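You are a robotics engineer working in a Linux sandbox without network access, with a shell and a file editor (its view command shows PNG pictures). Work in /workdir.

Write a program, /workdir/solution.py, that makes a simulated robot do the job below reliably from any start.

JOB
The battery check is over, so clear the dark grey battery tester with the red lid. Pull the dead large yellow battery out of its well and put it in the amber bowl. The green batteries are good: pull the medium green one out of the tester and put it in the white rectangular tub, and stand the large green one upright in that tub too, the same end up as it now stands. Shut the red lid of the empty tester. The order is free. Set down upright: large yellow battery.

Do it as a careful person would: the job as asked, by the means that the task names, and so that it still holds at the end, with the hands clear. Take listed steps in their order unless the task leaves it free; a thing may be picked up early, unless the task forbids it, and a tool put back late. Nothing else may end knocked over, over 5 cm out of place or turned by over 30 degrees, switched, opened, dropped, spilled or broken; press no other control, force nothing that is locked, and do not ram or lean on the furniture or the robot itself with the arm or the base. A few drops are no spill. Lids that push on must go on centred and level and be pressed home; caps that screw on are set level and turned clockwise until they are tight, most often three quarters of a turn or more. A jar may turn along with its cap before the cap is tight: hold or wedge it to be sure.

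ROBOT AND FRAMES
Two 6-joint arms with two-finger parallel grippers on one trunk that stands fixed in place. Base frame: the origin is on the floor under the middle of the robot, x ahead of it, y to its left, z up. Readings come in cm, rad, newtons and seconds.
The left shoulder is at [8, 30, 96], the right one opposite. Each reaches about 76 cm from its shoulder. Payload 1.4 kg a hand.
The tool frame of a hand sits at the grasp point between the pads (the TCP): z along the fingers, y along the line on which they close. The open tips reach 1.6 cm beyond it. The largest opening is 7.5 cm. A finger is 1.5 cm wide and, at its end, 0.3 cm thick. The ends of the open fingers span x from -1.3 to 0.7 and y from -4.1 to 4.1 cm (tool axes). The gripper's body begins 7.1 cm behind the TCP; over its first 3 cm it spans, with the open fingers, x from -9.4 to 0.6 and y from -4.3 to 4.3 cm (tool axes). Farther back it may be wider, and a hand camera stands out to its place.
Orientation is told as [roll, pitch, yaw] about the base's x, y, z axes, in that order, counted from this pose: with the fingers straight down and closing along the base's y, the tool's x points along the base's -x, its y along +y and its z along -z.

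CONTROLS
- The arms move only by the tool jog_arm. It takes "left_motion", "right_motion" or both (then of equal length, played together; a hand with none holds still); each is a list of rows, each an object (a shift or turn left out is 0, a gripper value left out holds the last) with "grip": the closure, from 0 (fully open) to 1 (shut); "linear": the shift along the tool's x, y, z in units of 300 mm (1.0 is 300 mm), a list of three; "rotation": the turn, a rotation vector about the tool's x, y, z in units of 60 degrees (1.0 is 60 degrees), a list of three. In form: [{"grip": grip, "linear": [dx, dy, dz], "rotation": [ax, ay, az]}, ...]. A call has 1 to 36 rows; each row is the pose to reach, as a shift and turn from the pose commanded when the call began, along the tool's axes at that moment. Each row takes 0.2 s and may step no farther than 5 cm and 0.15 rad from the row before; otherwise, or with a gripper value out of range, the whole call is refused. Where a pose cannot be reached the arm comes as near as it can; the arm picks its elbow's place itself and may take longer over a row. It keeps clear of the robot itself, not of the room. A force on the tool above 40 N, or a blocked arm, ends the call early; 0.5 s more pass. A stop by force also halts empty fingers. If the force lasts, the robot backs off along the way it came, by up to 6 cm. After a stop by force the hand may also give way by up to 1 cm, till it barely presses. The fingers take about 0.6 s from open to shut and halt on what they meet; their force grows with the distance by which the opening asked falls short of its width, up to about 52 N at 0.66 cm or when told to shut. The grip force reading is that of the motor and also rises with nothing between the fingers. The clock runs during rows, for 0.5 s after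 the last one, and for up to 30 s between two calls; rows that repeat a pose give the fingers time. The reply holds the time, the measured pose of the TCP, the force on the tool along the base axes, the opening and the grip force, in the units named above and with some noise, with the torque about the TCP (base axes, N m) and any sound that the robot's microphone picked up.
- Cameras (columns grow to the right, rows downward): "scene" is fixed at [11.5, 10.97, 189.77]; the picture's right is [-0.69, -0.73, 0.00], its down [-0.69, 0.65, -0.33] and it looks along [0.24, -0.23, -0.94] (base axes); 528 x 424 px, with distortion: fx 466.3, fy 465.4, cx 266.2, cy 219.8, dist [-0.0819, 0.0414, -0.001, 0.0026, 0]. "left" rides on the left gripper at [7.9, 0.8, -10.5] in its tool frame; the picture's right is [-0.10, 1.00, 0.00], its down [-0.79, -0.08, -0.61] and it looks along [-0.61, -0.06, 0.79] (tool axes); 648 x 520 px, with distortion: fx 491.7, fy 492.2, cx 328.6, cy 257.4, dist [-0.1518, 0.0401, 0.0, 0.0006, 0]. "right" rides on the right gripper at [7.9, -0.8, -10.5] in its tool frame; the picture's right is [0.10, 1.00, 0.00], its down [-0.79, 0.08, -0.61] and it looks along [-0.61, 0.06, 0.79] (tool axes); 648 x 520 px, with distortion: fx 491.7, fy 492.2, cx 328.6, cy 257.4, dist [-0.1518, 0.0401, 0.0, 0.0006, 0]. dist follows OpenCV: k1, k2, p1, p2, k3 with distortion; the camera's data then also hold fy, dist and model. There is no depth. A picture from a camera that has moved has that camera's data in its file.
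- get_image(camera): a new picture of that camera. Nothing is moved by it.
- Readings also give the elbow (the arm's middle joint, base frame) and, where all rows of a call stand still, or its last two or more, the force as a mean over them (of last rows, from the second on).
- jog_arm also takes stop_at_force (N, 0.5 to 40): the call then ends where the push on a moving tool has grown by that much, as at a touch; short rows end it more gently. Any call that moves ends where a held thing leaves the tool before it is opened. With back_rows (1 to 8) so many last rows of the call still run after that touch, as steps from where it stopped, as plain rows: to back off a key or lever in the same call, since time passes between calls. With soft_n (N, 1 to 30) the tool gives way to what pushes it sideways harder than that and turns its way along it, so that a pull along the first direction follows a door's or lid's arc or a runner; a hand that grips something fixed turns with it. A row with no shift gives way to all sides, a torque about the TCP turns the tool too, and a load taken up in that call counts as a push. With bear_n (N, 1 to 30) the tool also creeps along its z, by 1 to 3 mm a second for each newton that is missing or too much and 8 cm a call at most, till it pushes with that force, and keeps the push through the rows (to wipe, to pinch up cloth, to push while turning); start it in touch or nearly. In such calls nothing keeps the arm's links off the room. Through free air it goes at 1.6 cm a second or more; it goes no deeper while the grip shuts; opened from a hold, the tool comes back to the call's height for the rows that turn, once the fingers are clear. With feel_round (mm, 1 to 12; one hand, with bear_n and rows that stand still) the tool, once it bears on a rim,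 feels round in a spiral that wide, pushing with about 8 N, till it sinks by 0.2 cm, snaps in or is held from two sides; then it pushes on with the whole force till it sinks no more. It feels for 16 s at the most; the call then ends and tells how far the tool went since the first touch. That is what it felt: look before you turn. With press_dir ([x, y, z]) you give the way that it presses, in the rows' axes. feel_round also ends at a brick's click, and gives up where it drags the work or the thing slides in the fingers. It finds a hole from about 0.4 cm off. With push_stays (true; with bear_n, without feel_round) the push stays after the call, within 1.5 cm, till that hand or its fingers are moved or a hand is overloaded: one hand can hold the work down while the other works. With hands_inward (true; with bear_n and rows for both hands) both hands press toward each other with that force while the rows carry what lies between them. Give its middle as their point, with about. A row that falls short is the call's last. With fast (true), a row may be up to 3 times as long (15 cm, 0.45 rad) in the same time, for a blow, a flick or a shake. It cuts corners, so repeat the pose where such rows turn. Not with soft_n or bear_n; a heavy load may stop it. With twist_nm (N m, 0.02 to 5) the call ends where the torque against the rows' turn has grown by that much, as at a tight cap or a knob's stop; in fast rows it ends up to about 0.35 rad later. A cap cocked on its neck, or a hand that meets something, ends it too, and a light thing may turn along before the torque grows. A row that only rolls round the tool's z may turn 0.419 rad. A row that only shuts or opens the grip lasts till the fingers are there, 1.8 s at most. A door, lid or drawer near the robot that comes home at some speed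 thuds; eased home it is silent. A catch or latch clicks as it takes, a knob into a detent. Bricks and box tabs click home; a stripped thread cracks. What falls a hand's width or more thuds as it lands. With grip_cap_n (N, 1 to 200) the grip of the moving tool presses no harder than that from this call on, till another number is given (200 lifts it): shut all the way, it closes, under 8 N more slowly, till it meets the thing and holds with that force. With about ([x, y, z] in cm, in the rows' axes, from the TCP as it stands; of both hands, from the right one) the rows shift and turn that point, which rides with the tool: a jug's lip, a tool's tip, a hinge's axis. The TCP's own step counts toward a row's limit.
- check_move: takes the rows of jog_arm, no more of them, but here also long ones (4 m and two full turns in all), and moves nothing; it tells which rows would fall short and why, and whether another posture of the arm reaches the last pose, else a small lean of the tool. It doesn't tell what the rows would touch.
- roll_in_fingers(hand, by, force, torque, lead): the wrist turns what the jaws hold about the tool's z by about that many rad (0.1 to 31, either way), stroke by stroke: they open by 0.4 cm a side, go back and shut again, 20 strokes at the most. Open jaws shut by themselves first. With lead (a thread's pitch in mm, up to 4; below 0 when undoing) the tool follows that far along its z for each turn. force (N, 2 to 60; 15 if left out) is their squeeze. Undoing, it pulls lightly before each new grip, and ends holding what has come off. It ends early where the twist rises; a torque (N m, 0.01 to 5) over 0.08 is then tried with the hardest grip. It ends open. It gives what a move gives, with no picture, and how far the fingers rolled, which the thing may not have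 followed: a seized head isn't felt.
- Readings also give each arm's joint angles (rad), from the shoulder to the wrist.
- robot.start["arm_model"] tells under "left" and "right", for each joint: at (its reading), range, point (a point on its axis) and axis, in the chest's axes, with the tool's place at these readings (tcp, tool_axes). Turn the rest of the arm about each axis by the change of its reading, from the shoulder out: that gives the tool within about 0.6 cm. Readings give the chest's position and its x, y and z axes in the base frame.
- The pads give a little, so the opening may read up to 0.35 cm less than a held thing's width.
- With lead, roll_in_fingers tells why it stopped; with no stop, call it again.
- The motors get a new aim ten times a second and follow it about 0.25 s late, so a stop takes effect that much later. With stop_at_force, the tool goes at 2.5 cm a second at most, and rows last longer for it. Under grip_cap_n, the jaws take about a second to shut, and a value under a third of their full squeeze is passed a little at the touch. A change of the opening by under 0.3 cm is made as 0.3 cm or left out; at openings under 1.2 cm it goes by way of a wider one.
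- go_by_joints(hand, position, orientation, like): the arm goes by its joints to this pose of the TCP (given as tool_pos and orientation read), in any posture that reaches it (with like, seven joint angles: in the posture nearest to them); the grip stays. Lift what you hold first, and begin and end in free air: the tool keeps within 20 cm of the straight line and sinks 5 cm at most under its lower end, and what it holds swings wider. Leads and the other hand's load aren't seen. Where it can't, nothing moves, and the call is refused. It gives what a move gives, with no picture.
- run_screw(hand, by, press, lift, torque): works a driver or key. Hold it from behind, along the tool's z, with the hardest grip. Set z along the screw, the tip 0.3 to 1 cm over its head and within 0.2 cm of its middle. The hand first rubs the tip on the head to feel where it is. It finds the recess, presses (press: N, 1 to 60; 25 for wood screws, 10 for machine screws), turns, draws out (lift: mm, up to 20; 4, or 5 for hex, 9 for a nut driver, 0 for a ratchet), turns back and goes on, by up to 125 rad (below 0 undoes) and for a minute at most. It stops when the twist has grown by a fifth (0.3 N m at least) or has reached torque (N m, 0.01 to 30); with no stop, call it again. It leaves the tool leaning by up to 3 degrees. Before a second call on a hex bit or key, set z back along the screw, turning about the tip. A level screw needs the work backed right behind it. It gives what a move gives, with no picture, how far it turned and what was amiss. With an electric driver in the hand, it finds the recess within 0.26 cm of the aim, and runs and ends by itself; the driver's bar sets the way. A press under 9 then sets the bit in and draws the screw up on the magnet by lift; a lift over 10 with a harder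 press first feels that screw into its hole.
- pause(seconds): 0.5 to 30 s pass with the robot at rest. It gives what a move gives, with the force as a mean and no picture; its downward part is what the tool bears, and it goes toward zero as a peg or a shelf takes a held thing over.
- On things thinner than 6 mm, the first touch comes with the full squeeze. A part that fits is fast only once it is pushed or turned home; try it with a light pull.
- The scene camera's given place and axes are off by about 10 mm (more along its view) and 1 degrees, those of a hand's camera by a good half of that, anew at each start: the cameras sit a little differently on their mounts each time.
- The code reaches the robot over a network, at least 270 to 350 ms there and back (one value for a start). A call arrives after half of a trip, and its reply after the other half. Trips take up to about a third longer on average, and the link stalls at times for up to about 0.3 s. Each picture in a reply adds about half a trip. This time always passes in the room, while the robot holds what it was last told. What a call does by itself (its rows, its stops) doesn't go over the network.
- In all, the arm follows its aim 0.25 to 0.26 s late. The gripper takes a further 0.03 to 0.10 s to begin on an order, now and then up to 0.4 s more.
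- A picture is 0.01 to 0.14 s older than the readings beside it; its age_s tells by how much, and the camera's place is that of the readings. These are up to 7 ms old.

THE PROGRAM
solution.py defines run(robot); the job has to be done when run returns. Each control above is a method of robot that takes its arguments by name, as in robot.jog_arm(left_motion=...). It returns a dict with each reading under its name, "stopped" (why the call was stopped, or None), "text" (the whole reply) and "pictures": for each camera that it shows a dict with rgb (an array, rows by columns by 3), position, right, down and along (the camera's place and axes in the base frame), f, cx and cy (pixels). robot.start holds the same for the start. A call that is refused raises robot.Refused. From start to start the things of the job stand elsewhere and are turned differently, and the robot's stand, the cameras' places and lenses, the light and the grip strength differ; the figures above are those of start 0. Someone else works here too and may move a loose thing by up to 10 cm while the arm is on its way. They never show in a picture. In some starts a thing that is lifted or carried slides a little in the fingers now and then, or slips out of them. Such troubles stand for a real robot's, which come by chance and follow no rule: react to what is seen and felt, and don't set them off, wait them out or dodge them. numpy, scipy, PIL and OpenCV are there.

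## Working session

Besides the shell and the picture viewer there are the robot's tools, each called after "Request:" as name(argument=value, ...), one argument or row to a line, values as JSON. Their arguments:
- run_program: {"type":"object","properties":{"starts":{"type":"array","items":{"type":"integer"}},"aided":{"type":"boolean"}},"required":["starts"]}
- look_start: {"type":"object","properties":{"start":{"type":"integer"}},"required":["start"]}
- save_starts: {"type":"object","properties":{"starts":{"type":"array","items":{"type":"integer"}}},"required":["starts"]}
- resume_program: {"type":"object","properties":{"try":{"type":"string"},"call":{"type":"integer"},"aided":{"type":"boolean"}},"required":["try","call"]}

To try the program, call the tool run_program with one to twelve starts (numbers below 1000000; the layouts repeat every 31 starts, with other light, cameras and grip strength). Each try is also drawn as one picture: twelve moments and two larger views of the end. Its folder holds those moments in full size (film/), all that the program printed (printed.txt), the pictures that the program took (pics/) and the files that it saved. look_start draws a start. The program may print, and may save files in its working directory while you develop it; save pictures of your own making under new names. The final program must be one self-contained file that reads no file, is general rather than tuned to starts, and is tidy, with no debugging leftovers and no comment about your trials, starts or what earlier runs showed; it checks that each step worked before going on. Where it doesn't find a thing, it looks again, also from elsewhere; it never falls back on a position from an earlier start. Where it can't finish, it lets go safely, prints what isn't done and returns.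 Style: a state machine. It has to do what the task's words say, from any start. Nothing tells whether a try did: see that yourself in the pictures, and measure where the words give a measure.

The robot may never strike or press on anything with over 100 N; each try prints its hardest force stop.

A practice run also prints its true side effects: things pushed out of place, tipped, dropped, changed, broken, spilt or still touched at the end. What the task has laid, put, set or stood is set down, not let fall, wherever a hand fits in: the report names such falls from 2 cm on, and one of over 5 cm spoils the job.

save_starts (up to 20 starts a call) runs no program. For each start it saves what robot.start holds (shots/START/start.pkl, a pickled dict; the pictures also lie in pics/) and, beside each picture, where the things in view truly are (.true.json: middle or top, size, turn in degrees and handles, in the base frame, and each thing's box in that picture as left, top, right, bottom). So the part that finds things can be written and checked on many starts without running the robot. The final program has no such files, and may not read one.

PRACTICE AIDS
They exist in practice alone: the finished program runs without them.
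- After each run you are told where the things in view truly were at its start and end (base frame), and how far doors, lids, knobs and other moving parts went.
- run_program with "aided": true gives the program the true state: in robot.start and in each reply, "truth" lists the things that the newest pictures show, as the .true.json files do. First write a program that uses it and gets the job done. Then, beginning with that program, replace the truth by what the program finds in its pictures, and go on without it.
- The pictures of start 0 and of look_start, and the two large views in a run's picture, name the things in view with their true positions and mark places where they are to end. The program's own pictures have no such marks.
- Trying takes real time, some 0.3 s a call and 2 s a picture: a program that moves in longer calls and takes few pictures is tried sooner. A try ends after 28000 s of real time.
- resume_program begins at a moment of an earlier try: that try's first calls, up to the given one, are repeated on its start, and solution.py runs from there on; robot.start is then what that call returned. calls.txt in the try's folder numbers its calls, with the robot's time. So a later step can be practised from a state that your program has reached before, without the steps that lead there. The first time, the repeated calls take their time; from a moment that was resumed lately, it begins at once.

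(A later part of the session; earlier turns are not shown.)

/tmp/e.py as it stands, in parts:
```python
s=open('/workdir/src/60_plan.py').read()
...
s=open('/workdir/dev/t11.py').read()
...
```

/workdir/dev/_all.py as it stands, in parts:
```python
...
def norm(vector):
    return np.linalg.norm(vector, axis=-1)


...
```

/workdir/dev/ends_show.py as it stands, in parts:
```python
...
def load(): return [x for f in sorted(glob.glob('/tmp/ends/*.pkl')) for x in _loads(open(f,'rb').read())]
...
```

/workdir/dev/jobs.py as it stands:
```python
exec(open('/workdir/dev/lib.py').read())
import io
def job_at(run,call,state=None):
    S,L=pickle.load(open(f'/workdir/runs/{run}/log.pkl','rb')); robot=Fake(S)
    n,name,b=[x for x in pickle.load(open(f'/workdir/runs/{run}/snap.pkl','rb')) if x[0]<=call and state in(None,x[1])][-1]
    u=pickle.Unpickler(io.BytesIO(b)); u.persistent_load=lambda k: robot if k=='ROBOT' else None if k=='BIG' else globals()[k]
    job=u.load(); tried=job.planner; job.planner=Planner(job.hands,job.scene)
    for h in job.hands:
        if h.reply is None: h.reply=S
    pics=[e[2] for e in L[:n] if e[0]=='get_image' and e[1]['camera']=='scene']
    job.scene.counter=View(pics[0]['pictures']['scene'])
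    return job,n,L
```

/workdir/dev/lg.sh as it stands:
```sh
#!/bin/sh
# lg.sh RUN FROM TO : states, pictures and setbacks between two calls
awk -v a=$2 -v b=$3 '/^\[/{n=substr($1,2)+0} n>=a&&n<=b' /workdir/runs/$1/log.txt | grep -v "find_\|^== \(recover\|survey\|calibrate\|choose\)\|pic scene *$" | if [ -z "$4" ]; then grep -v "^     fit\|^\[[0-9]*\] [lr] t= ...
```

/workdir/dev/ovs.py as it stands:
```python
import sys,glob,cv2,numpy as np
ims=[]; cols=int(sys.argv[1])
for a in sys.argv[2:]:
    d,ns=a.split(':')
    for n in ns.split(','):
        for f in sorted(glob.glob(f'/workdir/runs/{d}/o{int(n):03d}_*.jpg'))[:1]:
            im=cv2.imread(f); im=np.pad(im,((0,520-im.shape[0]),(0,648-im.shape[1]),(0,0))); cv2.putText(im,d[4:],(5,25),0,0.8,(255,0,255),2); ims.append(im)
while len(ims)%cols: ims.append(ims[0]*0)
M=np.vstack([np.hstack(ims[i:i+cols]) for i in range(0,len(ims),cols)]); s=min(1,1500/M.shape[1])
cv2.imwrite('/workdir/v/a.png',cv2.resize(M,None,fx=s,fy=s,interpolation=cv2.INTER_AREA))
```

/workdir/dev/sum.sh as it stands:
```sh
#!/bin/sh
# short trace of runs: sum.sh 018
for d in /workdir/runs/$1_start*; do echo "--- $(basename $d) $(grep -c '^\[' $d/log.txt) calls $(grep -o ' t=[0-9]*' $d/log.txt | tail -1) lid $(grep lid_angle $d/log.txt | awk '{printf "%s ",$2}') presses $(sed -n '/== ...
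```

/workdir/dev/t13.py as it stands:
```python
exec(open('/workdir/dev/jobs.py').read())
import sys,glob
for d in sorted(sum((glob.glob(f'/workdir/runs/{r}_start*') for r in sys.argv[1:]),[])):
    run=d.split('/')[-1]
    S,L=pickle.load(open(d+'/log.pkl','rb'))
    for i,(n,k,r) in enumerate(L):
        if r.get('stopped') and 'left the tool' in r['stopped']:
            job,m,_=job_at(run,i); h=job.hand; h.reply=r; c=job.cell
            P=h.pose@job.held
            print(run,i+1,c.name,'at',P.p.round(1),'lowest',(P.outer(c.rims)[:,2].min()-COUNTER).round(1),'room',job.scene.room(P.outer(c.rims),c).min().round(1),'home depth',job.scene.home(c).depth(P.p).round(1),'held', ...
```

Request:
run_program(
  starts=[217,219,221,223,225,227,229,231,233,235,237,238],
  aided=true,
)

```text
start 217: the program ran to its end; ended at 252 s after 142 calls; force stops 0; side effects: none; picture: runs/075_start217/film.png
truly, at the start (base frame, cm): large battery middle [52.0, -6.6, 95.6], turned -90.0 degrees; amber bowl middle [51.6, 9.9, 93.6], turned -72.0 degrees; medium battery middle [52.0, -10.8, 96.2], turned -90.0 degrees; battery tub middle [44.2, -32.2, 93.4], turned -9.0 degrees; large battery middle [39.8, -19.0, 94.4], turned 147.0 degrees; battery tester lid middle [55.4, -10.0, 101.3], turned to 100.0 degrees (shut 0.0, open 100.0); led candle middle [59.1, 27.4, 99.4], turned 10.0 degrees; bunch of bananas middle [62.6, 46.3, 108.7], turned -90.0 degrees; led candle middle [60.6, -37.7, 99.3], turned 60.0 degrees; banana stand middle [65.1, 45.7, 106.5], turned -90.0 degrees; headlamp head middle [46.0, -78.9, 95.0], turned to 0.0 degrees (shut 0.0, open 60.0); bunch of bananas middle [62.8, -62.6, 107.7], turned -90.0 degrees; headlamp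 middle [50.4, -79.4, 95.8], turned -96.0 degrees
truly, at the end (base frame, cm): large battery middle [51.0, 8.1, 95.0], turned -49.0 degrees; amber bowl middle [51.6, 9.9, 93.6], turned -72.0 degrees; medium battery middle [40.8, -31.0, 94.3], turned -105.0 degrees; battery tub middle [44.4, -32.2, 93.4], turned -9.0 degrees; large battery middle [48.6, -32.0, 94.8], turned 155.0 degrees; battery tester lid middle [52.5, -10.2, 99.2], turned to -0.0 degrees (shut 0.0, open 100.0); led candle middle [60.6, -37.7, 99.3], turned 60.0 degrees; bunch of bananas middle [62.6, 46.3, 108.7], turned -90.0 degrees; led candle middle [59.1, 27.4, 99.4], turned 10.0 degrees; banana stand middle [65.1, 45.7, 106.5], turned -90.0 degrees; bunch of bananas middle [62.8, -62.6, 107.7], turned -90.0 degrees; headlamp head middle [46.0, -78.9, 95.0], turned to 0.0 degrees (shut 0.0, open 60.0); battery tester middle [50.9, -10.2, 95.0], turned -89.0 degrees; banana stand middle [65.2, -60.8, 106.5], turned -90.0 degrees
truly, parts that move: battery tester lid turns from 0 (shut) to 100 (open) degrees: 100 at the start, -0 to 100 on the way, -0 at the end; headlamp head turns from 0 (shut) to 60 (open) degrees: 0 at the start, 0 to 0 on the way, 0 at the end; two-way radio three key slides from 0 (shut) to 1 (open) mm: -0 at the start, -0 to -0 on the way, -0 at the end; two-way radio six key slides from 0 (shut) to 1 (open) mm: -0 at the start, -0 to -0 on the way, -0 at the end; two-way radio nine key slides from 0 (shut) to 1 (open) mm: -0 at the start, -0 to -0 on the way, -0 at the end; two-way radio clear key slides from 0 (shut) to 1 (open) mm: -0 at the start, -0 to -0 on the way, -0 at the end; two-way radio weather key slides from 0 (shut) to 2 (open) mm: -0 at the start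, -0 to -0 on the way, -0 at the end; two-way radio one key slides from 0 (shut) to 1 (open) mm: -0 at the start, -0 to -0 on the way, -0 at the end
The job is done.

start 219: the program ran to its end; ended at 307 s after 164 calls; force stops 0; side effects: none; picture: runs/075_start219/film.png
truly, at the start (base frame, cm): large battery middle [67.0, 18.4, 95.6], turned -90.0 degrees; amber bowl middle [57.0, 40.9, 93.6], turned -159.0 degrees; medium battery middle [67.0, 14.2, 96.2], turned -90.0 degrees; battery tub middle [58.0, -15.6, 93.4], turned -20.0 degrees; large battery middle [54.0, 14.0, 94.4], turned 87.0 degrees; battery tester lid middle [70.4, 15.0, 101.3], turned to 100.0 degrees (shut 0.0, open 100.0); battery tester middle [66.2, 15.0, 95.0], turned -90.0 degrees; headlamp middle [65.4, -54.4, 95.8], turned -96.0 degrees; led candle middle [75.6, -12.7, 99.3], turned 60.0 degrees; led candle middle [74.1, 52.4, 99.4], turned 10.0 degrees; headlamp band middle [69.0, -60.7, 93.1], its own corners [[63.3, -58.0, 91.5], [64.1, -50.4, 91.5], [64.1, -50.4, 94.7], [63.3, -58.0, 94.7]], 18% lying open; bunch of bananas middle [77.8, -37.6, 107.7], turned -90.0 degrees; banana stand middle [80.2, -35.8, 106.5], turned -90.0 degrees; led candle middle [74.4, -53.5, 100.6], turned 110.0 degrees
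truly, at the end (base frame, cm): large battery middle [57.5, 40.4, 95.0], turned -67.0 degrees; amber bowl middle [57.0, 40.9, 93.6], turned -160.0 degrees; medium battery middle [54.7, -14.9, 94.3], turned -116.0 degrees; battery tub middle [58.0, -15.6, 93.4], turned -20.0 degrees; large battery middle [63.0, -16.5, 94.8], turned 79.0 degrees; battery tester lid middle [67.4, 15.2, 99.2], turned to -0.0 degrees (shut 0.0, open 100.0); headlamp switch middle [61.7, -54.0, 98.2], slid to -0.0 (shut 0.0, open 0.2); headlamp head middle [61.0, -53.9, 95.0], turned to 0.0 degrees (shut 0.0, open 60.0); tail cap middle [60.5, -70.7, 107.2], turned -160.0 degrees; short flashlight switch middle [59.9, -68.9, 95.8], slid to -0.0 (shut 0.0, open 0.2); headlamp middle [65.4, -54.4, 95.8], turned -96.0 degrees
truly, parts that move: battery tester lid turns from 0 (shut) to 100 (open) degrees: 100 at the start, -0 to 100 on the way, -0 at the end; two-way radio talk key slides from 0 (shut) to 2 (open) mm: -0 at the start, -0 to -0 on the way, -0 at the end; two-way radio power knob turns from 0 (shut) to 240 (open) degrees: 0 at the start, 0 to 0 on the way, 0 at the end; tap lever turns from 0 (shut) to 35 (open) degrees: 0 at the start, 0 to 0 on the way, 0 at the end; two-way radio weather key slides from 0 (shut) to 2 (open) mm: -0 at the start, -0 to -0 on the way, -0 at the end; two-way radio one key slides from 0 (shut) to 1 (open) mm: -0 at the start, -0 to -0 on the way, -0 at the end; two-way radio four key slides from 0 (shut) to 1 (open) mm: -0 at the start, -0 to -0 on the way, -0 at the end; two-way radio seven key slides from 0 (shut) to 1 (open) mm: -0 at the start, -0 to -0 on the way, -0 at the end
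The job is done.

start 221: the program ran to its end; ended at 373 s after 204 calls; force stops 0; side effects: none; picture: runs/075_start221/film.png
truly, at the start (base frame, cm): large battery middle [67.0, 18.4, 95.6], turned -90.0 degrees; amber bowl middle [65.9, 33.1, 93.6], turned -92.0 degrees; medium battery middle [67.0, 14.2, 96.2], turned -90.0 degrees; battery tub middle [60.2, -13.8, 93.4], turned 73.0 degrees; large battery middle [55.6, 10.9, 94.4], turned 31.0 degrees; battery tester lid middle [70.4, 15.0, 101.3], turned to 100.0 degrees (shut 0.0, open 100.0); battery tester middle [66.2, 15.0, 95.0], turned -90.0 degrees; led candle middle [75.6, -12.7, 99.3], turned 60.0 degrees; led candle middle [74.1, 52.4, 99.4], turned 10.0 degrees; bunch of bananas middle [77.8, -37.6, 107.7], turned -90.0 degrees; banana stand middle [80.2, -35.8, 106.5], turned -90.0 degrees
truly, at the end (base frame, cm): large battery middle [65.9, 32.8, 95.0], turned -76.0 degrees; amber bowl middle [65.9, 33.1, 93.6], turned -92.0 degrees; medium battery middle [59.8, -17.0, 94.3], turned -105.0 degrees; battery tub middle [60.2, -13.8, 93.4], turned 73.0 degrees; large battery middle [62.6, -9.3, 94.8], turned 12.0 degrees; battery tester lid middle [67.5, 15.2, 99.2], turned to -0.0 degrees (shut 0.0, open 100.0); headlamp switch middle [61.7, -54.0, 98.2], slid to -0.0 (shut 0.0, open 0.2); headlamp head middle [61.0, -53.9, 95.0], turned to 0.0 degrees (shut 0.0, open 60.0); tail cap middle [60.5, -70.7, 107.2], turned -160.0 degrees; short flashlight switch middle [59.9, -68.9, 95.8], slid to -0.0 (shut 0.0, open 0.2)
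truly, parts that move: battery tester lid turns from 0 (shut) to 100 (open) degrees: 100 at the start, -0 to 100 on the way, -0 at the end; two-way radio weather key slides from 0 (shut) to 2 (open) mm: -0 at the start, -0 to -0 on the way, -0 at the end; two-way radio talk key slides from 0 (shut) to 2 (open) mm: -0 at the start, -0 to -0 on the way, -0 at the end; two-way radio power knob turns from 0 (shut) to 240 (open) degrees: 0 at the start, 0 to 0 on the way, 0 at the end; two-way radio one key slides from 0 (shut) to 1 (open) mm: -0 at the start, -0 to -0 on the way, -0 at the end; two-way radio four key slides from 0 (shut) to 1 (open) mm: -0 at the start, -0 to -0 on the way, -0 at the end; two-way radio seven key slides from 0 (shut) to 1 (open) mm: -0 at the start, -0 to -0 on the way, -0 at the end; tap lever turns from 0 (shut) to 35 (open) degrees: 0 at the start, 0 to 0 on the way, 0 at the end
The job is done.

start 223: the program ran to its end; ended at 264 s after 149 calls; force stops 0; side effects: none; picture: runs/075_start223/film.png
truly, at the start (base frame, cm): large battery middle [67.0, 18.4, 95.6], turned -90.0 degrees; amber bowl middle [55.7, 35.9, 93.6], turned 161.0 degrees; medium battery middle [67.0, 14.2, 96.2], turned -90.0 degrees; battery tub middle [55.5, -17.0, 93.4], turned -39.0 degrees; large battery middle [48.6, 14.5, 94.4], turned 44.0 degrees; battery tester lid middle [70.4, 15.0, 101.3], turned to 100.0 degrees (shut 0.0, open 100.0); headlamp head middle [61.0, -53.9, 95.0], turned to 0.0 degrees (shut 0.0, open 60.0); headlamp middle [65.4, -54.4, 95.8], turned -96.0 degrees; battery tester middle [66.2, 15.0, 95.0], turned -90.0 degrees; led candle middle [75.6, -12.7, 99.3], turned 60.0 degrees; headlamp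 band middle [69.0, -60.7, 93.1], its own corners [[63.3, -58.0, 91.5], [64.1, -50.4, 91.5], [64.1, -50.4, 94.7], [63.3, -58.0, 94.7]], 18% lying open; bunch of bananas middle [77.8, -37.6, 107.7], turned -90.0 degrees; banana stand middle [80.2, -35.8, 106.5], turned -90.0 degrees; led candle middle [74.4, -53.5, 100.6], turned 110.0 degrees
truly, at the end (base frame, cm): large battery middle [56.7, 35.6, 95.0], turned -73.0 degrees; amber bowl middle [55.7, 35.9, 93.6], turned 161.0 degrees; medium battery middle [53.1, -13.3, 94.3], turned -117.0 degrees; battery tub middle [55.5, -17.0, 93.4], turned -39.0 degrees; large battery middle [59.3, -17.6, 94.8], turned 11.0 degrees; battery tester lid middle [67.4, 15.1, 99.2], turned to -0.0 degrees (shut 0.0, open 100.0); headlamp switch middle [61.7, -54.0, 98.2], slid to -0.0 (shut 0.0, open 0.2); headlamp head middle [61.0, -53.9, 95.0], turned to 0.0 degrees (shut 0.0, open 60.0); tail cap middle [60.5, -70.7, 107.2], turned -160.0 degrees; headlamp middle [65.4, -54.4, 95.8], turned -96.0 degrees; short flashlight switch middle [59.9, -68.9, 95.8], slid to -0.0 (shut 0.0, open 0.2)
truly, parts that move: battery tester lid turns from 0 (shut) to 100 (open) degrees: 100 at the start, -0 to 100 on the way, -0 at the end; headlamp head turns from 0 (shut) to 60 (open) degrees: 0 at the start, 0 to 0 on the way, 0 at the end; two-way radio talk key slides from 0 (shut) to 2 (open) mm: -0 at the start, -0 to -0 on the way, -0 at the end; two-way radio power knob turns from 0 (shut) to 240 (open) degrees: 0 at the start, 0 to 0 on the way, 0 at the end; two-way radio weather key slides from 0 (shut) to 2 (open) mm: -0 at the start, -0 to -0 on the way, -0 at the end; two-way radio one key slides from 0 (shut) to 1 (open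) mm: -0 at the start, -0 to -0 on the way, -0 at the end; two-way radio two key slides from 0 (shut) to 1 (open) mm: -0 at the start, -0 to -0 on the way, -0 at the end; two-way radio four key slides from 0 (shut) to 1 (open) mm: -0 at the start, -0 to -0 on the way, -0 at the end
The job is done.

start 225: the program ran to its end; ended at 261 s after 151 calls; force stops 0; side effects: none; picture: runs/075_start225/film.png
truly, at the start (base frame, cm): large battery middle [67.0, 18.4, 95.6], turned -90.0 degrees; amber bowl middle [67.7, 34.8, 93.6], turned 109.0 degrees; medium battery middle [67.0, 14.2, 96.2], turned -90.0 degrees; battery tub middle [59.5, -5.4, 93.4], turned 92.0 degrees; large battery middle [48.2, 14.8, 94.4], turned 111.0 degrees; battery tester lid middle [70.4, 15.0, 101.3], turned to 100.0 degrees (shut 0.0, open 100.0); battery tester middle [66.2, 15.0, 95.0], turned -90.0 degrees; led candle middle [75.6, -12.7, 99.3], turned 60.0 degrees; led candle middle [74.1, 52.4, 99.4], turned 10.0 degrees
truly, at the end (base frame, cm): large battery middle [67.5, 35.4, 95.0], turned -74.0 degrees; amber bowl middle [67.7, 34.8, 93.6], turned 109.0 degrees; medium battery middle [59.9, -1.3, 94.3], turned -105.0 degrees; battery tub middle [59.5, -5.4, 93.4], turned 92.0 degrees; large battery middle [60.6, -9.0, 94.8], turned 77.0 degrees; battery tester lid middle [67.3, 15.2, 99.2], turned to -0.0 degrees (shut 0.0, open 100.0); headlamp switch middle [61.7, -54.0, 98.2], slid to -0.0 (shut 0.0, open 0.2); headlamp head middle [61.0, -53.9, 95.0], turned to 0.0 degrees (shut 0.0, open 60.0)
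truly, parts that move: battery tester lid turns from 0 (shut) to 100 (open) degrees: 100 at the start, -0 to 100 on the way, -0 at the end; tap lever turns from 0 (shut) to 35 (open) degrees: 0 at the start, 0 to 0 on the way, 0 at the end; soap pump head slides from 0 (shut) to 14 (open) mm: -0 at the start, -0 to -0 on the way, -0 at the end; two-way radio weather key slides from 0 (shut) to 2 (open) mm: -0 at the start, -0 to -0 on the way, -0 at the end; two-way radio one key slides from 0 (shut) to 1 (open) mm: -0 at the start, -0 to -0 on the way, -0 at the end; two-way radio four key slides from 0 (shut) to 1 (open) mm: -0 at the start, -0 to -0 on the way, -0 at the end; two-way radio seven key slides from 0 (shut) to 1 (open) mm: -0 at the start, -0 to -0 on the way, -0 at the end; two-way radio two key slides from 0 (shut) to 1 (open) mm: -0 at the start, -0 to -0 on the way, -0 at the end
The job is done.

start 227: the program ran to its end; ended at 269 s after 147 calls; force stops 0; side effects: none; picture: runs/075_start227/film.png
truly, at the start (base frame, cm): large battery middle [67.0, 18.4, 95.6], turned -90.0 degrees; amber bowl middle [55.7, 39.6, 93.6], turned -109.0 degrees; medium battery middle [67.0, 14.2, 96.2], turned -90.0 degrees; battery tub middle [57.5, -5.2, 93.4], turned -85.0 degrees; large battery middle [54.4, 18.2, 94.4], turned 56.0 degrees; battery tester lid middle [70.4, 15.0, 101.3], turned to 100.0 degrees (shut 0.0, open 100.0); battery tester middle [66.2, 15.0, 95.0], turned -90.0 degrees; led candle middle [75.6, -12.7, 99.3], turned 60.0 degrees; bunch of bananas middle [77.8, -37.6, 107.7], turned -90.0 degrees; banana stand middle [80.2, -35.8, 106.5], turned -90.0 degrees
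truly, at the end (base frame, cm): large battery middle [56.5, 39.0, 95.0], turned -70.0 degrees; amber bowl middle [55.7, 39.6, 93.6], turned -109.0 degrees; medium battery middle [56.0, -8.5, 94.3], turned -111.0 degrees; battery tub middle [57.5, -5.2, 93.4], turned -85.0 degrees; large battery middle [57.6, -0.7, 94.8], turned 37.0 degrees; battery tester lid middle [67.3, 15.4, 99.2], turned to -0.0 degrees (shut 0.0, open 100.0); headlamp switch middle [61.7, -54.0, 98.2], slid to -0.0 (shut 0.0, open 0.2); headlamp head middle [61.0, -53.9, 95.0], turned to 0.0 degrees (shut 0.0, open 60.0); tail cap middle [60.5, -70.7, 107.2], turned -160.0 degrees; short flashlight switch middle [59.9, -68.9, 95.8], slid to -0.0 (shut 0.0, open 0.2)
truly, parts that move: battery tester lid turns from 0 (shut) to 100 (open) degrees: 100 at the start, -0 to 100 on the way, -0 at the end; headlamp switch slides from 0 (shut) to 2 (open) mm: -0 at the start, -0 to -0 on the way, -0 at the end; headlamp head turns from 0 (shut) to 60 (open) degrees: 0 at the start, 0 to 0 on the way, 0 at the end; tap lever turns from 0 (shut) to 35 (open) degrees: 0 at the start, 0 to 0 on the way, 0 at the end; two-way radio weather key slides from 0 (shut) to 2 (open) mm: -0 at the start, -0 to -0 on the way, -0 at the end; two-way radio one key slides from 0 (shut) to 1 (open) mm: -0 at the start, -0 to -0 on the way, -0 at the end; two-way radio four key slides from 0 (shut) to 1 (open) mm: -0 at the start, -0 to -0 on the way, -0 at the end; two-way radio seven key slides from 0 (shut) to 1 (open) mm: -0 at the start, -0 to -0 on the way, -0 at the end
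The job is done.

start 229: the program ran to its end; ended at 277 s after 163 calls; force stops 0; side effects: none; picture: runs/075_start229/film.png
truly, at the start (base frame, cm): large battery middle [67.0, 18.4, 95.6], turned -90.0 degrees; amber bowl middle [59.8, 36.2, 93.6], turned 165.0 degrees; medium battery middle [67.0, 14.2, 96.2], turned -90.0 degrees; battery tub middle [59.9, -11.5, 93.4], turned 116.0 degrees; large battery middle [53.4, 16.3, 94.4], turned 9.0 degrees; battery tester lid middle [70.4, 15.0, 101.3], turned to 100.0 degrees (shut 0.0, open 100.0); battery tester middle [66.2, 15.0, 95.0], turned -90.0 degrees; headlamp head middle [61.0, -53.9, 95.0], turned to 0.0 degrees (shut 0.0, open 60.0); headlamp switch middle [61.7, -54.0, 98.2], slid to -0.0 (shut 0.0, open 0.2); headlamp middle [65.4, -54.4, 95.8], turned -96.0 degrees; led candle middle [75.6, -12.7, 99.3], turned 60.0 degrees; led candle middle [74.1, 52.4, 99.4], turned 10.0 degrees; headlamp band middle [69.0, -60.7, 93.1], its own corners [[63.3, -58.0, 91.5], [64.1, -50.4, 91.5], [64.1, -50.4, 94.7], [63.3, -58.0, 94.7]], 18% lying open; bunch of bananas middle [77.8, -37.6, 107.7], turned -90.0 degrees; banana stand middle [80.2, -35.8, 106.5], turned -90.0 degrees; led candle middle [74.4, -53.5, 100.6], turned 110.0 degrees
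truly, at the end (base frame, cm): large battery middle [60.7, 35.4, 95.0], turned -73.0 degrees; amber bowl middle [59.8, 36.2, 93.6], turned 165.0 degrees; medium battery middle [57.6, -8.2, 94.3], turned -108.0 degrees; battery tub middle [59.9, -11.5, 93.4], turned 116.0 degrees; large battery middle [61.5, -14.1, 94.8], turned -19.0 degrees; battery tester lid middle [67.4, 15.2, 99.2], turned to -0.0 degrees (shut 0.0, open 100.0); headlamp switch middle [61.7, -54.0, 98.2], slid to -0.0 (shut 0.0, open 0.2); headlamp head middle [61.0, -53.9, 95.0], turned to 0.0 degrees (shut 0.0, open 60.0); tail cap middle [60.5, -70.7, 107.2], turned -160.0 degrees; short flashlight switch middle [59.9, -68.9, 95.8], slid to -0.0 (shut 0.0, open 0.2); headlamp middle [65.4, -54.4, 95.8], turned -96.0 degrees; short flashlight middle [60.5, -70.7, 98.8], turned -160.0 degrees
truly, parts that move: battery tester lid turns from 0 (shut) to 100 (open) degrees: 100 at the start, -0 to 100 on the way, -0 at the end; headlamp head turns from 0 (shut) to 60 (open) degrees: 0 at the start, 0 to 0 on the way, 0 at the end; headlamp switch slides from 0 (shut) to 2 (open) mm: -0 at the start, -0 to -0 on the way, -0 at the end; two-way radio talk key slides from 0 (shut) to 2 (open) mm: -0 at the start, -0 to -0 on the way, -0 at the end; two-way radio power knob turns from 0 (shut) to 240 (open) degrees: 0 at the start, 0 to 0 on the way, 0 at the end; two-way radio weather key slides from 0 (shut) to 2 (open) mm: -0 at the start, -0 to -0 on the way, -0 at the end; two-way radio one key slides from 0 (shut) to 1 (open) mm: -0 at the start, -0 to -0 on the way, -0 at the end; two-way radio four key slides from 0 (shut) to 1 (open) mm: -0 at the start, -0 to -0 on the way, -0 at the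 end
The job is done.

start 231: the program ran to its end; ended at 341 s after 191 calls; force stops 0; side effects: none; picture: runs/075_start231/film.png
truly, at the start (base frame, cm): large battery middle [67.0, -1.6, 95.6], turned -90.0 degrees; amber bowl middle [55.4, 21.3, 93.6], turned 19.0 degrees; medium battery middle [67.0, -5.8, 96.2], turned -90.0 degrees; battery tub middle [52.0, -26.8, 93.4], turned -91.0 degrees; large battery middle [47.6, -8.9, 94.4], turned -1.0 degrees; battery tester lid middle [70.4, -5.0, 101.3], turned to 100.0 degrees (shut 0.0, open 100.0); battery tester middle [66.2, -5.0, 95.0], turned -90.0 degrees; led candle middle [74.1, 32.4, 99.4], turned 10.0 degrees
truly, at the end (base frame, cm): large battery middle [54.2, 20.6, 95.0], turned -72.0 degrees; amber bowl middle [55.4, 21.3, 93.6], turned 19.0 degrees; medium battery middle [52.7, -22.5, 94.3], turned -103.0 degrees; battery tub middle [52.0, -26.8, 93.4], turned -91.0 degrees; large battery middle [53.5, -29.8, 94.8], turned -67.0 degrees; battery tester lid middle [67.0, -5.5, 99.2], turned to -0.0 degrees (shut 0.0, open 100.0); tub lid middle [50.4, 70.3, 101.6], turned -88.0 degrees; petroleum jelly tub middle [50.4, 70.3, 96.1], turned -88.0 degrees
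truly, parts that move: battery tester lid turns from 0 (shut) to 100 (open) degrees: 100 at the start, -0 to 100 on the way, -0 at the end; tap lever turns from 0 (shut) to 35 (open) degrees: 0 at the start, 0 to 0 on the way, 0 at the end
inspect: the large green battery is no longer in its place
The job is done.

start 233: the program ran to its end; ended at 252 s after 143 calls; force stops 0; side effects: none; picture: runs/075_start233/film.png
truly, at the start (base frame, cm): large battery middle [52.0, 13.4, 95.6], turned -90.0 degrees; amber bowl middle [49.4, 32.0, 93.6], turned -177.0 degrees; medium battery middle [52.0, 9.2, 96.2], turned -90.0 degrees; battery tub middle [38.6, -20.2, 93.4], turned 111.0 degrees; large battery middle [43.2, 9.0, 94.4], turned -85.0 degrees; battery tester lid middle [55.4, 10.0, 101.3], turned to 100.0 degrees (shut 0.0, open 100.0); headlamp switch middle [46.7, -59.0, 98.2], slid to -0.0 (shut 0.0, open 0.2); headlamp head middle [46.0, -58.9, 95.0], turned to 0.0 degrees (shut 0.0, open 60.0); battery tester middle [51.2, 10.0, 95.0], turned -90.0 degrees; headlamp middle [50.4, -59.4, 95.8], turned -96.0 degrees; led candle middle [59.1, 47.4, 99.4], turned 10.0 degrees; headlamp band middle [54.0, -65.7, 93.1], its own corners [[48.3, -63.0, 91.5], [49.1, -55.4, 91.5], [49.1, -55.4, 94.7], [48.3, -63.0, 94.7]], 18% lying open; led candle middle [59.4, -58.5, 100.6], turned 110.0 degrees; bunch of bananas middle [62.8, -42.6, 107.7], turned -90.0 degrees; banana stand middle [65.2, -40.8, 106.5], turned -90.0 degrees
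truly, at the end (base frame, cm): large battery middle [51.2, 31.0, 95.0], turned -77.0 degrees; amber bowl middle [49.4, 32.0, 93.6], turned -177.0 degrees; medium battery middle [36.8, -17.0, 94.3], turned -132.0 degrees; battery tub middle [38.6, -20.2, 93.4], turned 111.0 degrees; large battery middle [40.6, -23.4, 94.8], turned -122.0 degrees; battery tester lid middle [52.5, 10.1, 99.2], turned to -0.0 degrees (shut 0.0, open 100.0); headlamp switch middle [46.7, -59.0, 98.2], slid to -0.0 (shut 0.0, open 0.2); headlamp head middle [46.0, -58.9, 95.0], turned to 0.0 degrees (shut 0.0, open 60.0); headlamp middle [50.4, -59.4, 95.8], turned -96.0 degrees; led candle middle [59.1, 47.4, 99.4], turned 10.0 degrees; led candle middle [59.4, -58.5, 100.6], turned 110.0 degrees; bunch of bananas middle [62.8, -42.6, 107.7], turned -90.0 degrees; headlamp band middle [54.0, -65.7, 93.1], its own corners [[48.3, -63.0, 91.5], [49.1, -55.4, 91.5], [49.1, -55.4, 94.7], [48.3, -63.0, 94.7]], 18% lying open; short flashlight middle [45.5, -75.7, 98.8], turned -160.0 degrees; banana stand middle [65.2, -40.8, 106.5], turned -90.0 degrees; battery tester middle [51.0, 10.1, 95.0], turned -89.0 degrees
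truly, parts that move: battery tester lid turns from 0 (shut) to 100 (open) degrees: 100 at the start, -0 to 100 on the way, -0 at the end; headlamp switch slides from 0 (shut) to 2 (open) mm: -0 at the start, -0 to -0 on the way, -0 at the end; headlamp head turns from 0 (shut) to 60 (open) degrees: 0 at the start, 0 to 0 on the way, 0 at the end; two-way radio weather key slides from 0 (shut) to 2 (open) mm: -0 at the start, -0 to -0 on the way, -0 at the end; two-way radio six key slides from 0 (shut) to 1 (open) mm: -0 at the start, -0 to -0 on the way, -0 at the end; two-way radio nine key slides from 0 (shut) to 1 (open) mm: -0 at the start, -0 to -0 on the way, -0 at the end; two-way radio eight key slides from 0 (shut) to 1 (open) mm: -0 at the start, -0 to -0 on the way, -0 at the end; short flashlight switch slides from 0 (shut) to 2 (open) mm: -0 at the start, -0 to -0 on the way, -0 at the end
The job is done.

start 235: the program ran to its end; ended at 275 s after 145 calls; force stops 0; side effects: none; picture: runs/075_start235/film.png
truly, at the start (base frame, cm): large battery middle [57.0, 8.4, 95.6], turned -90.0 degrees; amber bowl middle [57.1, 23.2, 93.6], turned -3.0 degrees; medium battery middle [57.0, 4.2, 96.2], turned -90.0 degrees; battery tub middle [42.8, -17.9, 93.4], turned -86.0 degrees; large battery middle [45.4, 2.7, 94.4], turned -80.0 degrees; battery tester lid middle [60.4, 5.0, 101.3], turned to 100.0 degrees (shut 0.0, open 100.0); headlamp head middle [51.0, -63.9, 95.0], turned to 0.0 degrees (shut 0.0, open 60.0); headlamp switch middle [51.7, -64.0, 98.2], slid to -0.0 (shut 0.0, open 0.2); battery tester middle [56.2, 5.0, 95.0], turned -90.0 degrees; led candle middle [64.1, 42.4, 99.4], turned 10.0 degrees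; headlamp middle [55.4, -64.4, 95.8], turned -96.0 degrees; led candle middle [65.6, -22.7, 99.3], turned 60.0 degrees; bunch of bananas middle [67.8, -47.6, 107.7], turned -90.0 degrees; banana stand middle [70.2, -45.8, 106.5], turned -90.0 degrees; headlamp band middle [59.0, -70.7, 93.1], its own corners [[53.3, -68.0, 91.5], [54.1, -60.4, 91.5], [54.1, -60.4, 94.7], [53.3, -68.0, 94.7]], 18% lying open
truly, at the end (base frame, cm): large battery middle [57.8, 21.7, 95.0], turned -86.0 degrees; amber bowl middle [57.1, 23.2, 93.6], turned -3.0 degrees; medium battery middle [44.8, -21.1, 94.3], turned -90.0 degrees; battery tub middle [42.8, -17.9, 93.4], turned -86.0 degrees; large battery middle [43.9, -12.8, 94.8], turned -93.0 degrees; battery tester lid middle [56.4, 3.4, 99.2], turned to -0.0 degrees (shut 0.0, open 100.0); headlamp switch middle [51.7, -64.0, 98.2], slid to -0.0 (shut 0.0, open 0.2); headlamp head middle [51.0, -63.9, 95.0], turned to 0.0 degrees (shut 0.0, open 60.0); headlamp middle [55.4, -64.4, 95.8], turned -96.0 degrees; led candle middle [64.1, 42.4, 99.4], turned 10.0 degrees; tub lid middle [40.4, 80.3, 101.6], turned -88.0 degrees; bunch of bananas middle [67.8, -47.6, 107.7], turned -90.0 degrees; led candle middle [64.4, -63.5, 100.6], turned 110.0 degrees; petroleum jelly tub middle [40.4, 80.3, 96.1], turned -88.0 degrees; headlamp band middle [59.0, -70.7, 93.1], its own corners [[53.3, -68.0, 91.5], [54.1, -60.4, 91.5], [54.1, -60.4, 94.7], [53.3, -68.0, 94.7]], 18% lying open
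truly, parts that move: battery tester lid turns from 0 (shut) to 100 (open) degrees: 100 at the start, -0 to 100 on the way, -0 at the end; headlamp head turns from 0 (shut) to 60 (open) degrees: 0 at the start, 0 to 0 on the way, 0 at the end; headlamp switch slides from 0 (shut) to 2 (open) mm: -0 at the start, -0 to -0 on the way, -0 at the end; tap lever turns from 0 (shut) to 35 (open) degrees: 0 at the start, 0 to 0 on the way, 0 at the end; two-way radio weather key slides from 0 (shut) to 2 (open) mm: -0 at the start, -0 to -0 on the way, -0 at the end; two-way radio one key slides from 0 (shut) to 1 (open) mm: -0 at the start, -0 to -0 on the way, -0 at the end; soap pump head slides from 0 (shut) to 14 (open) mm: -0 at the start, -0 to -0 on the way, -0 at the end
The job is done.

start 237: the program ran to its end; ended at 336 s after 188 calls; force stops 0; side effects: none; picture: runs/075_start237/film.png
truly, at the start (base frame, cm): large battery middle [67.0, 18.4, 95.6], turned -90.0 degrees; amber bowl middle [67.1, 34.3, 93.6], turned 75.0 degrees; medium battery middle [67.0, 14.2, 96.2], turned -90.0 degrees; battery tub middle [56.6, -17.4, 93.4], turned 67.0 degrees; large battery middle [58.5, 7.2, 94.4], turned 5.0 degrees; battery tester lid middle [70.4, 15.0, 101.3], turned to 100.0 degrees (shut 0.0, open 100.0); battery tester middle [66.2, 15.0, 95.0], turned -90.0 degrees; headlamp head middle [61.0, -53.9, 95.0], turned to 0.0 degrees (shut 0.0, open 60.0); led candle middle [74.1, 52.4, 99.4], turned 10.0 degrees; headlamp middle [65.4, -54.4, 95.8], turned -96.0 degrees
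truly, at the end (base frame, cm): large battery middle [67.6, 34.9, 95.0], turned -75.0 degrees; amber bowl middle [67.1, 34.3, 93.6], turned 75.0 degrees; medium battery middle [56.3, -20.5, 94.3], turned -158.0 degrees; battery tub middle [56.6, -17.4, 93.4], turned 67.0 degrees; large battery middle [59.3, -13.0, 94.8], turned -11.0 degrees; battery tester lid middle [67.3, 15.3, 99.2], turned to -0.0 degrees (shut 0.0, open 100.0); headlamp switch middle [61.7, -54.0, 98.2], slid to -0.0 (shut 0.0, open 0.2); headlamp head middle [61.0, -53.9, 95.0], turned to 0.0 degrees (shut 0.0, open 60.0); tail cap middle [60.5, -70.7, 107.2], turned -160.0 degrees; short flashlight switch middle [59.9, -68.9, 95.8], slid to -0.0 (shut 0.0, open 0.2); headlamp middle [65.4, -54.4, 95.8], turned -96.0 degrees
truly, parts that move: battery tester lid turns from 0 (shut) to 100 (open) degrees: 100 at the start, -0 to 100 on the way, -0 at the end; headlamp head turns from 0 (shut) to 60 (open) degrees: 0 at the start, 0 to 0 on the way, 0 at the end; two-way radio talk key slides from 0 (shut) to 2 (open) mm: -0 at the start, -0 to -0 on the way, -0 at the end; two-way radio power knob turns from 0 (shut) to 240 (open) degrees: 0 at the start, 0 to 0 on the way, 0 at the end; two-way radio weather key slides from 0 (shut) to 2 (open) mm: -0 at the start, -0 to -0 on the way, -0 at the end; two-way radio one key slides from 0 (shut) to 1 (open) mm: -0 at the start, -0 to -0 on the way, -0 at the end; two-way radio four key slides from 0 (shut) to 1 (open) mm: -0 at the start, -0 to -0 on the way, -0 at the end; two-way radio seven key slides from 0 (shut) to 1 (open) mm: -0 at the start, -0 to -0 on the way, -0 at the end
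The job is done.

start 238: the program ran to its end; ended at 372 s after 205 calls; force stops 0; side effects: none; picture: runs/075_start238/film.png
truly, at the start (base frame, cm): large battery middle [52.0, 13.4, 95.6], turned -90.0 degrees; amber bowl middle [46.3, 32.0, 93.6], turned -93.0 degrees; medium battery middle [52.0, 9.2, 96.2], turned -90.0 degrees; battery tub middle [39.7, -24.9, 93.4], turned -14.0 degrees; large battery middle [46.1, -6.0, 94.4], turned -60.0 degrees; battery tester lid middle [55.4, 10.0, 101.3], turned to 100.0 degrees (shut 0.0, open 100.0); headlamp switch middle [46.7, -59.0, 98.2], slid to -0.0 (shut 0.0, open 0.2); headlamp head middle [46.0, -58.9, 95.0], turned to 0.0 degrees (shut 0.0, open 60.0); battery tester middle [51.2, 10.0, 95.0], turned -90.0 degrees; headlamp middle [50.4, -59.4, 95.8], turned -96.0 degrees; led candle middle [59.1, 47.4, 99.4], turned 10.0 degrees; headlamp band middle [54.0, -65.7, 93.1], its own corners [[48.3, -63.0, 91.5], [49.1, -55.4, 91.5], [49.1, -55.4, 94.7], [48.3, -63.0, 94.7]], 18% lying open; led candle middle [59.4, -58.5, 100.6], turned 110.0 degrees; bunch of bananas middle [62.8, -42.6, 107.7], turned -90.0 degrees; banana stand middle [65.2, -40.8, 106.5], turned -90.0 degrees
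truly, at the end (base frame, cm): large battery middle [47.9, 31.0, 95.0], turned -76.0 degrees; amber bowl middle [46.3, 32.0, 93.6], turned -93.0 degrees; medium battery middle [35.8, -26.4, 94.3], turned -137.0 degrees; battery tub middle [39.2, -27.7, 93.4], turned -25.0 degrees; large battery middle [44.0, -28.1, 94.8], turned 0.0 degrees; battery tester lid middle [52.5, 10.1, 99.2], turned to -0.0 degrees (shut 0.0, open 100.0); headlamp switch middle [46.7, -59.0, 98.2], slid to -0.0 (shut 0.0, open 0.2); headlamp head middle [46.0, -58.9, 95.0], turned to 0.0 degrees (shut 0.0, open 60.0); headlamp middle [50.4, -59.4, 95.8], turned -96.0 degrees; led candle middle [59.1, 47.4, 99.4], turned 10.0 degrees; led candle middle [59.4, -58.5, 100.6], turned 110.0 degrees; bunch of bananas middle [62.8, -42.6, 107.7], turned -90.0 degrees; headlamp band middle [54.0, -65.7, 93.1], its own corners [[48.3, -63.0, 91.5], [49.1, -55.4, 91.5], [49.1, -55.4, 94.7], [48.3, -63.0, 94.7]], 18% lying open; short flashlight middle [45.5, -75.7, 98.8], turned -160.0 degrees; banana stand middle [65.2, -40.8, 106.5], turned -90.0 degrees; battery tester middle [50.9, 10.1, 95.0], turned -90.0 degrees
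truly, parts that move: battery tester lid turns from 0 (shut) to 100 (open) degrees: 100 at the start, -0 to 100 on the way, -0 at the end; headlamp switch slides from 0 (shut) to 2 (open) mm: -0 at the start, -0 to -0 on the way, -0 at the end; headlamp head turns from 0 (shut) to 60 (open) degrees: 0 at the start, 0 to 0 on the way, 0 at the end; two-way radio weather key slides from 0 (shut) to 2 (open) mm: -0 at the start, -0 to -0 on the way, -0 at the end; two-way radio talk key slides from 0 (shut) to 2 (open) mm: -0 at the start, -0 to -0 on the way, -0 at the end; two-way radio power knob turns from 0 (shut) to 240 (open) degrees: 0 at the start, 0 to 0 on the way, 0 at the end; tap lever turns from 0 (shut) to 35 (open) degrees: 0 at the start, 0 to 0 on the way, 0 at the end; short flashlight switch slides from 0 (shut) to 2 (open) mm: -0 at the start, -0 to -0 on the way, -0 at the end
carry: the right arm stopped: stopped in row 9 (right hand): the held thing left the tool; the commanded pose is now the measured one
The job is done.
```

```bash
cd /workdir && dev/sum.sh 075 | grep -v "^--- .*start2\(17\|19\|2\|33\|37\)"; cat > dev/t14.py <<'EOF'
# when did things move (by truth), and in which state
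import pickle,sys,numpy as np
run=sys.argv[1]; names=sys.argv[2:]
S,L=pickle.load(open(f'/workdir/runs/{run}/log.pkl','rb')); snaps=pickle.load(open(f'/workdir/runs/{run}/snap.pkl','rb'))
last={}
for i,(n,k,r) in enumerate([(0,0,S)]+L):
    for t in r.get('truth') or []:
        if t['name'] in names:
            c=np.array(t['centre'])
            if t['name'] in last and np.linalg.norm(c-last[t['name']][1])>0.35: print(t['name'],last[t['name']],'->',i,c,[s[1] for s in snaps if last[t['name']][0]-1<=s[0]<i])
            last[t['name']]=(i,c)
EOF
python3 dev/t14.py 075_start235 'battery tester' 'battery tester lid'; python3 dev/t14.py 075_start238 'battery tub'; dev/lg.sh 075_start231 140 160 | cut -c1-170
```

```text
[18] == search large green battery 
[18] == search large green battery 
--- 075_start231 191 calls  t=341 lid 100 1  presses 6 clicks 1
[18] == search large green battery 
[178] inspect the large green battery is no longer in its place
[180] == search large green battery 
--- 075_start235 145 calls  t=274 lid 100 1  presses 7 clicks 1
--- 075_start238 205 calls  t=371 lid 100 1  presses 8 clicks 1
[31] carry the right arm stopped: stopped in row 9 (right hand): the held thing left the tool; the commanded pose i
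[36] == search large green battery 
battery tester lid (68, array([ 60.4,   5. , 101.3])) -> 69 [ 59.3   3.1 101.3] ['carry']
battery tester (68, array([56.1,  5. , 95. ])) -> 69 [55.   3.4 95. ] ['carry']
battery tester lid (123, array([ 59.1,   3.2, 101.3])) -> 124 [56.4  3.4 99.3] []
battery tub (30, array([ 39.7, -24.9,  93.4])) -> 31 [ 39.2 -27.7  93.4] ['carry']
[145] pic right large[53.3, 19.5, 98.9]
== lower large yellow place [52.09 20.09 92.1 ] axis [-0. -0.  1.] c2.4 True held [1.05 0.   1.14] [-0.91  0.01 -0.42]
== release large yellow 
== verify large yellow 
[156] pic right large[54.2, 20.6, 95.0]
     end_evidence 0.67
== check_lid  
[158] pic right 
     lid_angle 100
== pull_lid  
```

```bash
cd /workdir && dev/lg.sh 075_start235 58 72 all | cut -c1-200; dev/lg.sh 075_start238 24 33 all | cut -c1-200;  dev/lg.sh 075_start231 174 183 all | cut -c1-170; python3 dev/t13.py 075; python3 dev/ovs.py 3 075_start235:62,67,71 075_start238:29 075_start231:178
```

```text
[58] r t=110 n=4 read=[ 52.33   4.14 100.14] F=[3.3 4.6 3.1] w=3.36 gf=0.1  
== reach medium green 
[59] r t=111 n=3 read=[53.4   4.31 99.24] F=[-5.1 -4.2 -0.3] w=3.36 gf=0.1  
[60] r t=112 n=1 read=[53.34  4.3  99.14] F=[-1.3 -0.1  0.3] w=3.36 gf=0.1  
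[61] r t=114 n=1 read=[53.23  4.21 98.9 ] F=[-0.6 -0.8  0.9] w=3.36 gf=0.0  
[62] r t=115 n=1 read=[53.05  4.14 98.61] F=[-1.9 -1.  -0.2] w=3.36 gf=0.1  
[63] pic right 
     fit [60.61  6.02 91.57] up=[0.01 0.01 1.  ] f=0.74 
[64] r t=118 n=8 read=[56.52  5.13 98.83] F=[-8.8 -6.3 -3.2] w=3.33 gf=0.1  
== close medium green 
[65] r t=120 n=3 read=[56.59  5.08 98.89] F=[-0.4  0.1  1.5] w=2.4 gf=57.6  
== lift medium green 
[66] r t=122 n=7 read=[ 56.48   4.95 101.31] F=[-7.3 -5.7 -4.5] w=2.37 gf=56.8  
[67] pic right medium[57.0, 4.2, 96.3]t1 tester[56.1, 5.0, 95.0]
     fit [58.04  5.21 97.75] up=[0.03 0.03 1.  ] f=0.52 tool [ 1.4  -0.    1.93]
     fit [58.    5.17 96.58] up=[-0.05  0.    1.  ] f=0.48 tool [ 2.35 -0.02  2.6 ]
     fit [58.01  5.17 96.58] up=[-0.05 -0.    1.  ] f=0.44 tool [ 2.34 -0.02  2.61]
     fit [57.71  5.1  97.78] up=[-0.32 -0.1   0.94] f=0.44 tool [ 1.59 -0.02  1.63]
     fit [58.05  5.2  97.72] up=[0.07 0.04 1.  ] f=0.54 tool [ 1.42 -0.01  1.95]
     fit [57.71  5.1  97.79] up=[-0.33 -0.11  0.94] f=0.42 tool [ 1.58 -0.02  1.63]
     fit [58.03  5.19 97.73] up=[0.09 0.04 1.  ] f=0.61 tool [ 1.42 -0.02  1.92]
== carry medium green 
     route [([ 57.38,   5.17, 102.09]), ([ 50.48,  -7.76, 102.02]), ([ 45.47, -17.15, 101.96]), ([ 43.59, -20.68, 100.74])]
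[69] r t=129 n=18 read=[ 42.51 -21.33 102.11] F=[5.1 0.8 2.6] w=2.37 gf=56.8  
[70] pic right large[56.1, 6.8, 95.6] lid[59.3, 3.1, 101.3]a100.0 medium[43.3, -21.5, 96.9]t5 tester[55.0, 3.4, 95.0]
     fit [ 43.9  -20.61  97.23] up=[-0.07 -0.01  1.  ] f=0.84 tool [ 2.51 -0.04  2.45]
== lower medium green place [ 44.42 -20.48  91.8 ] axis [0. 0. 1.] c0.2 True held [ 2.51 -0.04  2.45] [-0.8   0.02 -0.6 ]
[72] r t=132 n=2 read=[ 43.13 -21.22 100.28] F=[-0.1  1.4 -0.1] w=2.37 gf=56.9  
[24] r t=50 n=7 read=[46.04 -6.12 96.33] F=[-4.7 -2.2 -2.5] w=5.8 gf=0.0  
== close large green 
[25] r t=51 n=3 read=[46.04 -6.1  96.32] F=[-2.8 -1.8  0.5] w=3.22 gf=56.7  
== lift large green 
[26] r t=54 n=7 read=[45.71 -6.35 98.41] F=[-0.3  0.5 -3.7] w=3.22 gf=56.8  
[27] r t=55 n=1 read=[45.77 -6.27 98.65] F=[ 6.3  3.9 -1. ] w=3.22 gf=56.5  
[28] r t=56 n=1 read=[45.86 -6.2  98.99] F=[-0.9  0.3 -3.6] w=3.22 gf=55.8  
[29] pic right large[45.8, -6.2, 97.0]t1
     fit [46.72 -5.47 97.23] up=[0.02 0.01 1.  ] f=0.83 tool [0.8  0.01 1.39]
== carry large green 
     route [([ 46.56,  -5.45, 101.85]), ([ 45.3 , -14.8 , 101.83]), ([ 44.58, -20.19, 101.83]), ([ 44.05, -24.15, 100.62])]
[31] r t=61 n=13 read=[ 44.68 -18.4  102.48] F=[0.3 0.  0. ] w=0.0 gf=40.4 stopped in row 9 (right hand): the held thing left the tool; 
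!! SETBACK carry the right arm stopped: stopped in row 9 (right hand): the held thing left the tool; 
[32] r t=62 n=3 read=[ 44.73 -18.39 102.53] F=[-0.9 -1.3 -2.5] w=0.0 gf=40.1  
[33] r t=64 n=3 read=[ 44.75 -18.42 102.57] F=[-1.4  0.5 -0.5] w=5.8 gf=0.0  
[174] pic right lid[67.0, -5.5, 99.2]a-0.0
     fit [67.75 -6.11 91.32] up=[-0.  0.  1.] f=0.80 
     lid_angle 1
== inspect  
[175] r t=301 n=18 read=[ 28.19 -43.01 108.83] F=[ 3.1 -0.2  3. ] w=7.49 gf=0.0  
[177] r t=306 n=12 read=[ 45.17 -26.67 106.97] F=[-5.4 -0.9 -2.6] w=7.49 gf=0.1  
[178] pic right 
     fit [ 52.88 -28.34  94.55] up=[0. 0. 1.] f=0.09 
     end_evidence -0.41
!! SETBACK inspect the large green is no longer in its place
[179] r t=310 n=12 read=[ 28.23 -42.96 108.71] F=[4.  0.5 2.9] w=7.49 gf=0.0  
== search large green 
     patches []
[182] r t=317 n=17 read=[ 48.74 -26.4  107.15] F=[-9.9 -1.7 -6.1] w=7.49 gf=0.0  
[183] pic right 
     fit [ 51.03 -22.8   93.4 ] up=[0.02 0.   1.  ] f=0.62 
     end_evidence 0.77
     fit [ 51.17 -30.2   93.48] up=[ 0.01 -0.01 -1.  ] f=0.54 
     fit [ 51.35 -30.22  94.48] up=[0.   0.01 1.  ] f=0.74 
     fit [ 49.21 -30.49  93.31] up=[0.98 0.2  0.  ] f=0.31 
     fit [ 49.63 -30.19  93.41] up=[-1.    0.02 -0.01] f=0.30 
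     fit [ 49.09 -29.69  93.44] up=[ 0.97 -0.22  0.05] f=0.44 
     fit [ 49.13 -30.03  93.36] up=[ 0.99 -0.1   0.03] f=0.45 
     fit [ 50.17 -30.17  94.83] up=[-0.78  0.03  0.62] f=0.00 
     fit [ 49.65 -29.57  95.08] up=[-0.43  0.21  0.88] f=0.30 
     fit [ 51.16 -30.19  94.63] up=[0.02 0.01 1.  ] f=0.80 
     fit [ 49.57 -30.14  94.88] up=[-0.5   0.02  0.87] f=0.00 
     end_evidence 0.91
== inspect  
075_start238 31 large green battery at [ 45.4 -17.6 100.8] lowest 6.3 room 1.6 home depth 0.5 held [0.8 0.  1.4] F [0.3, 0.0, 0.0]
```

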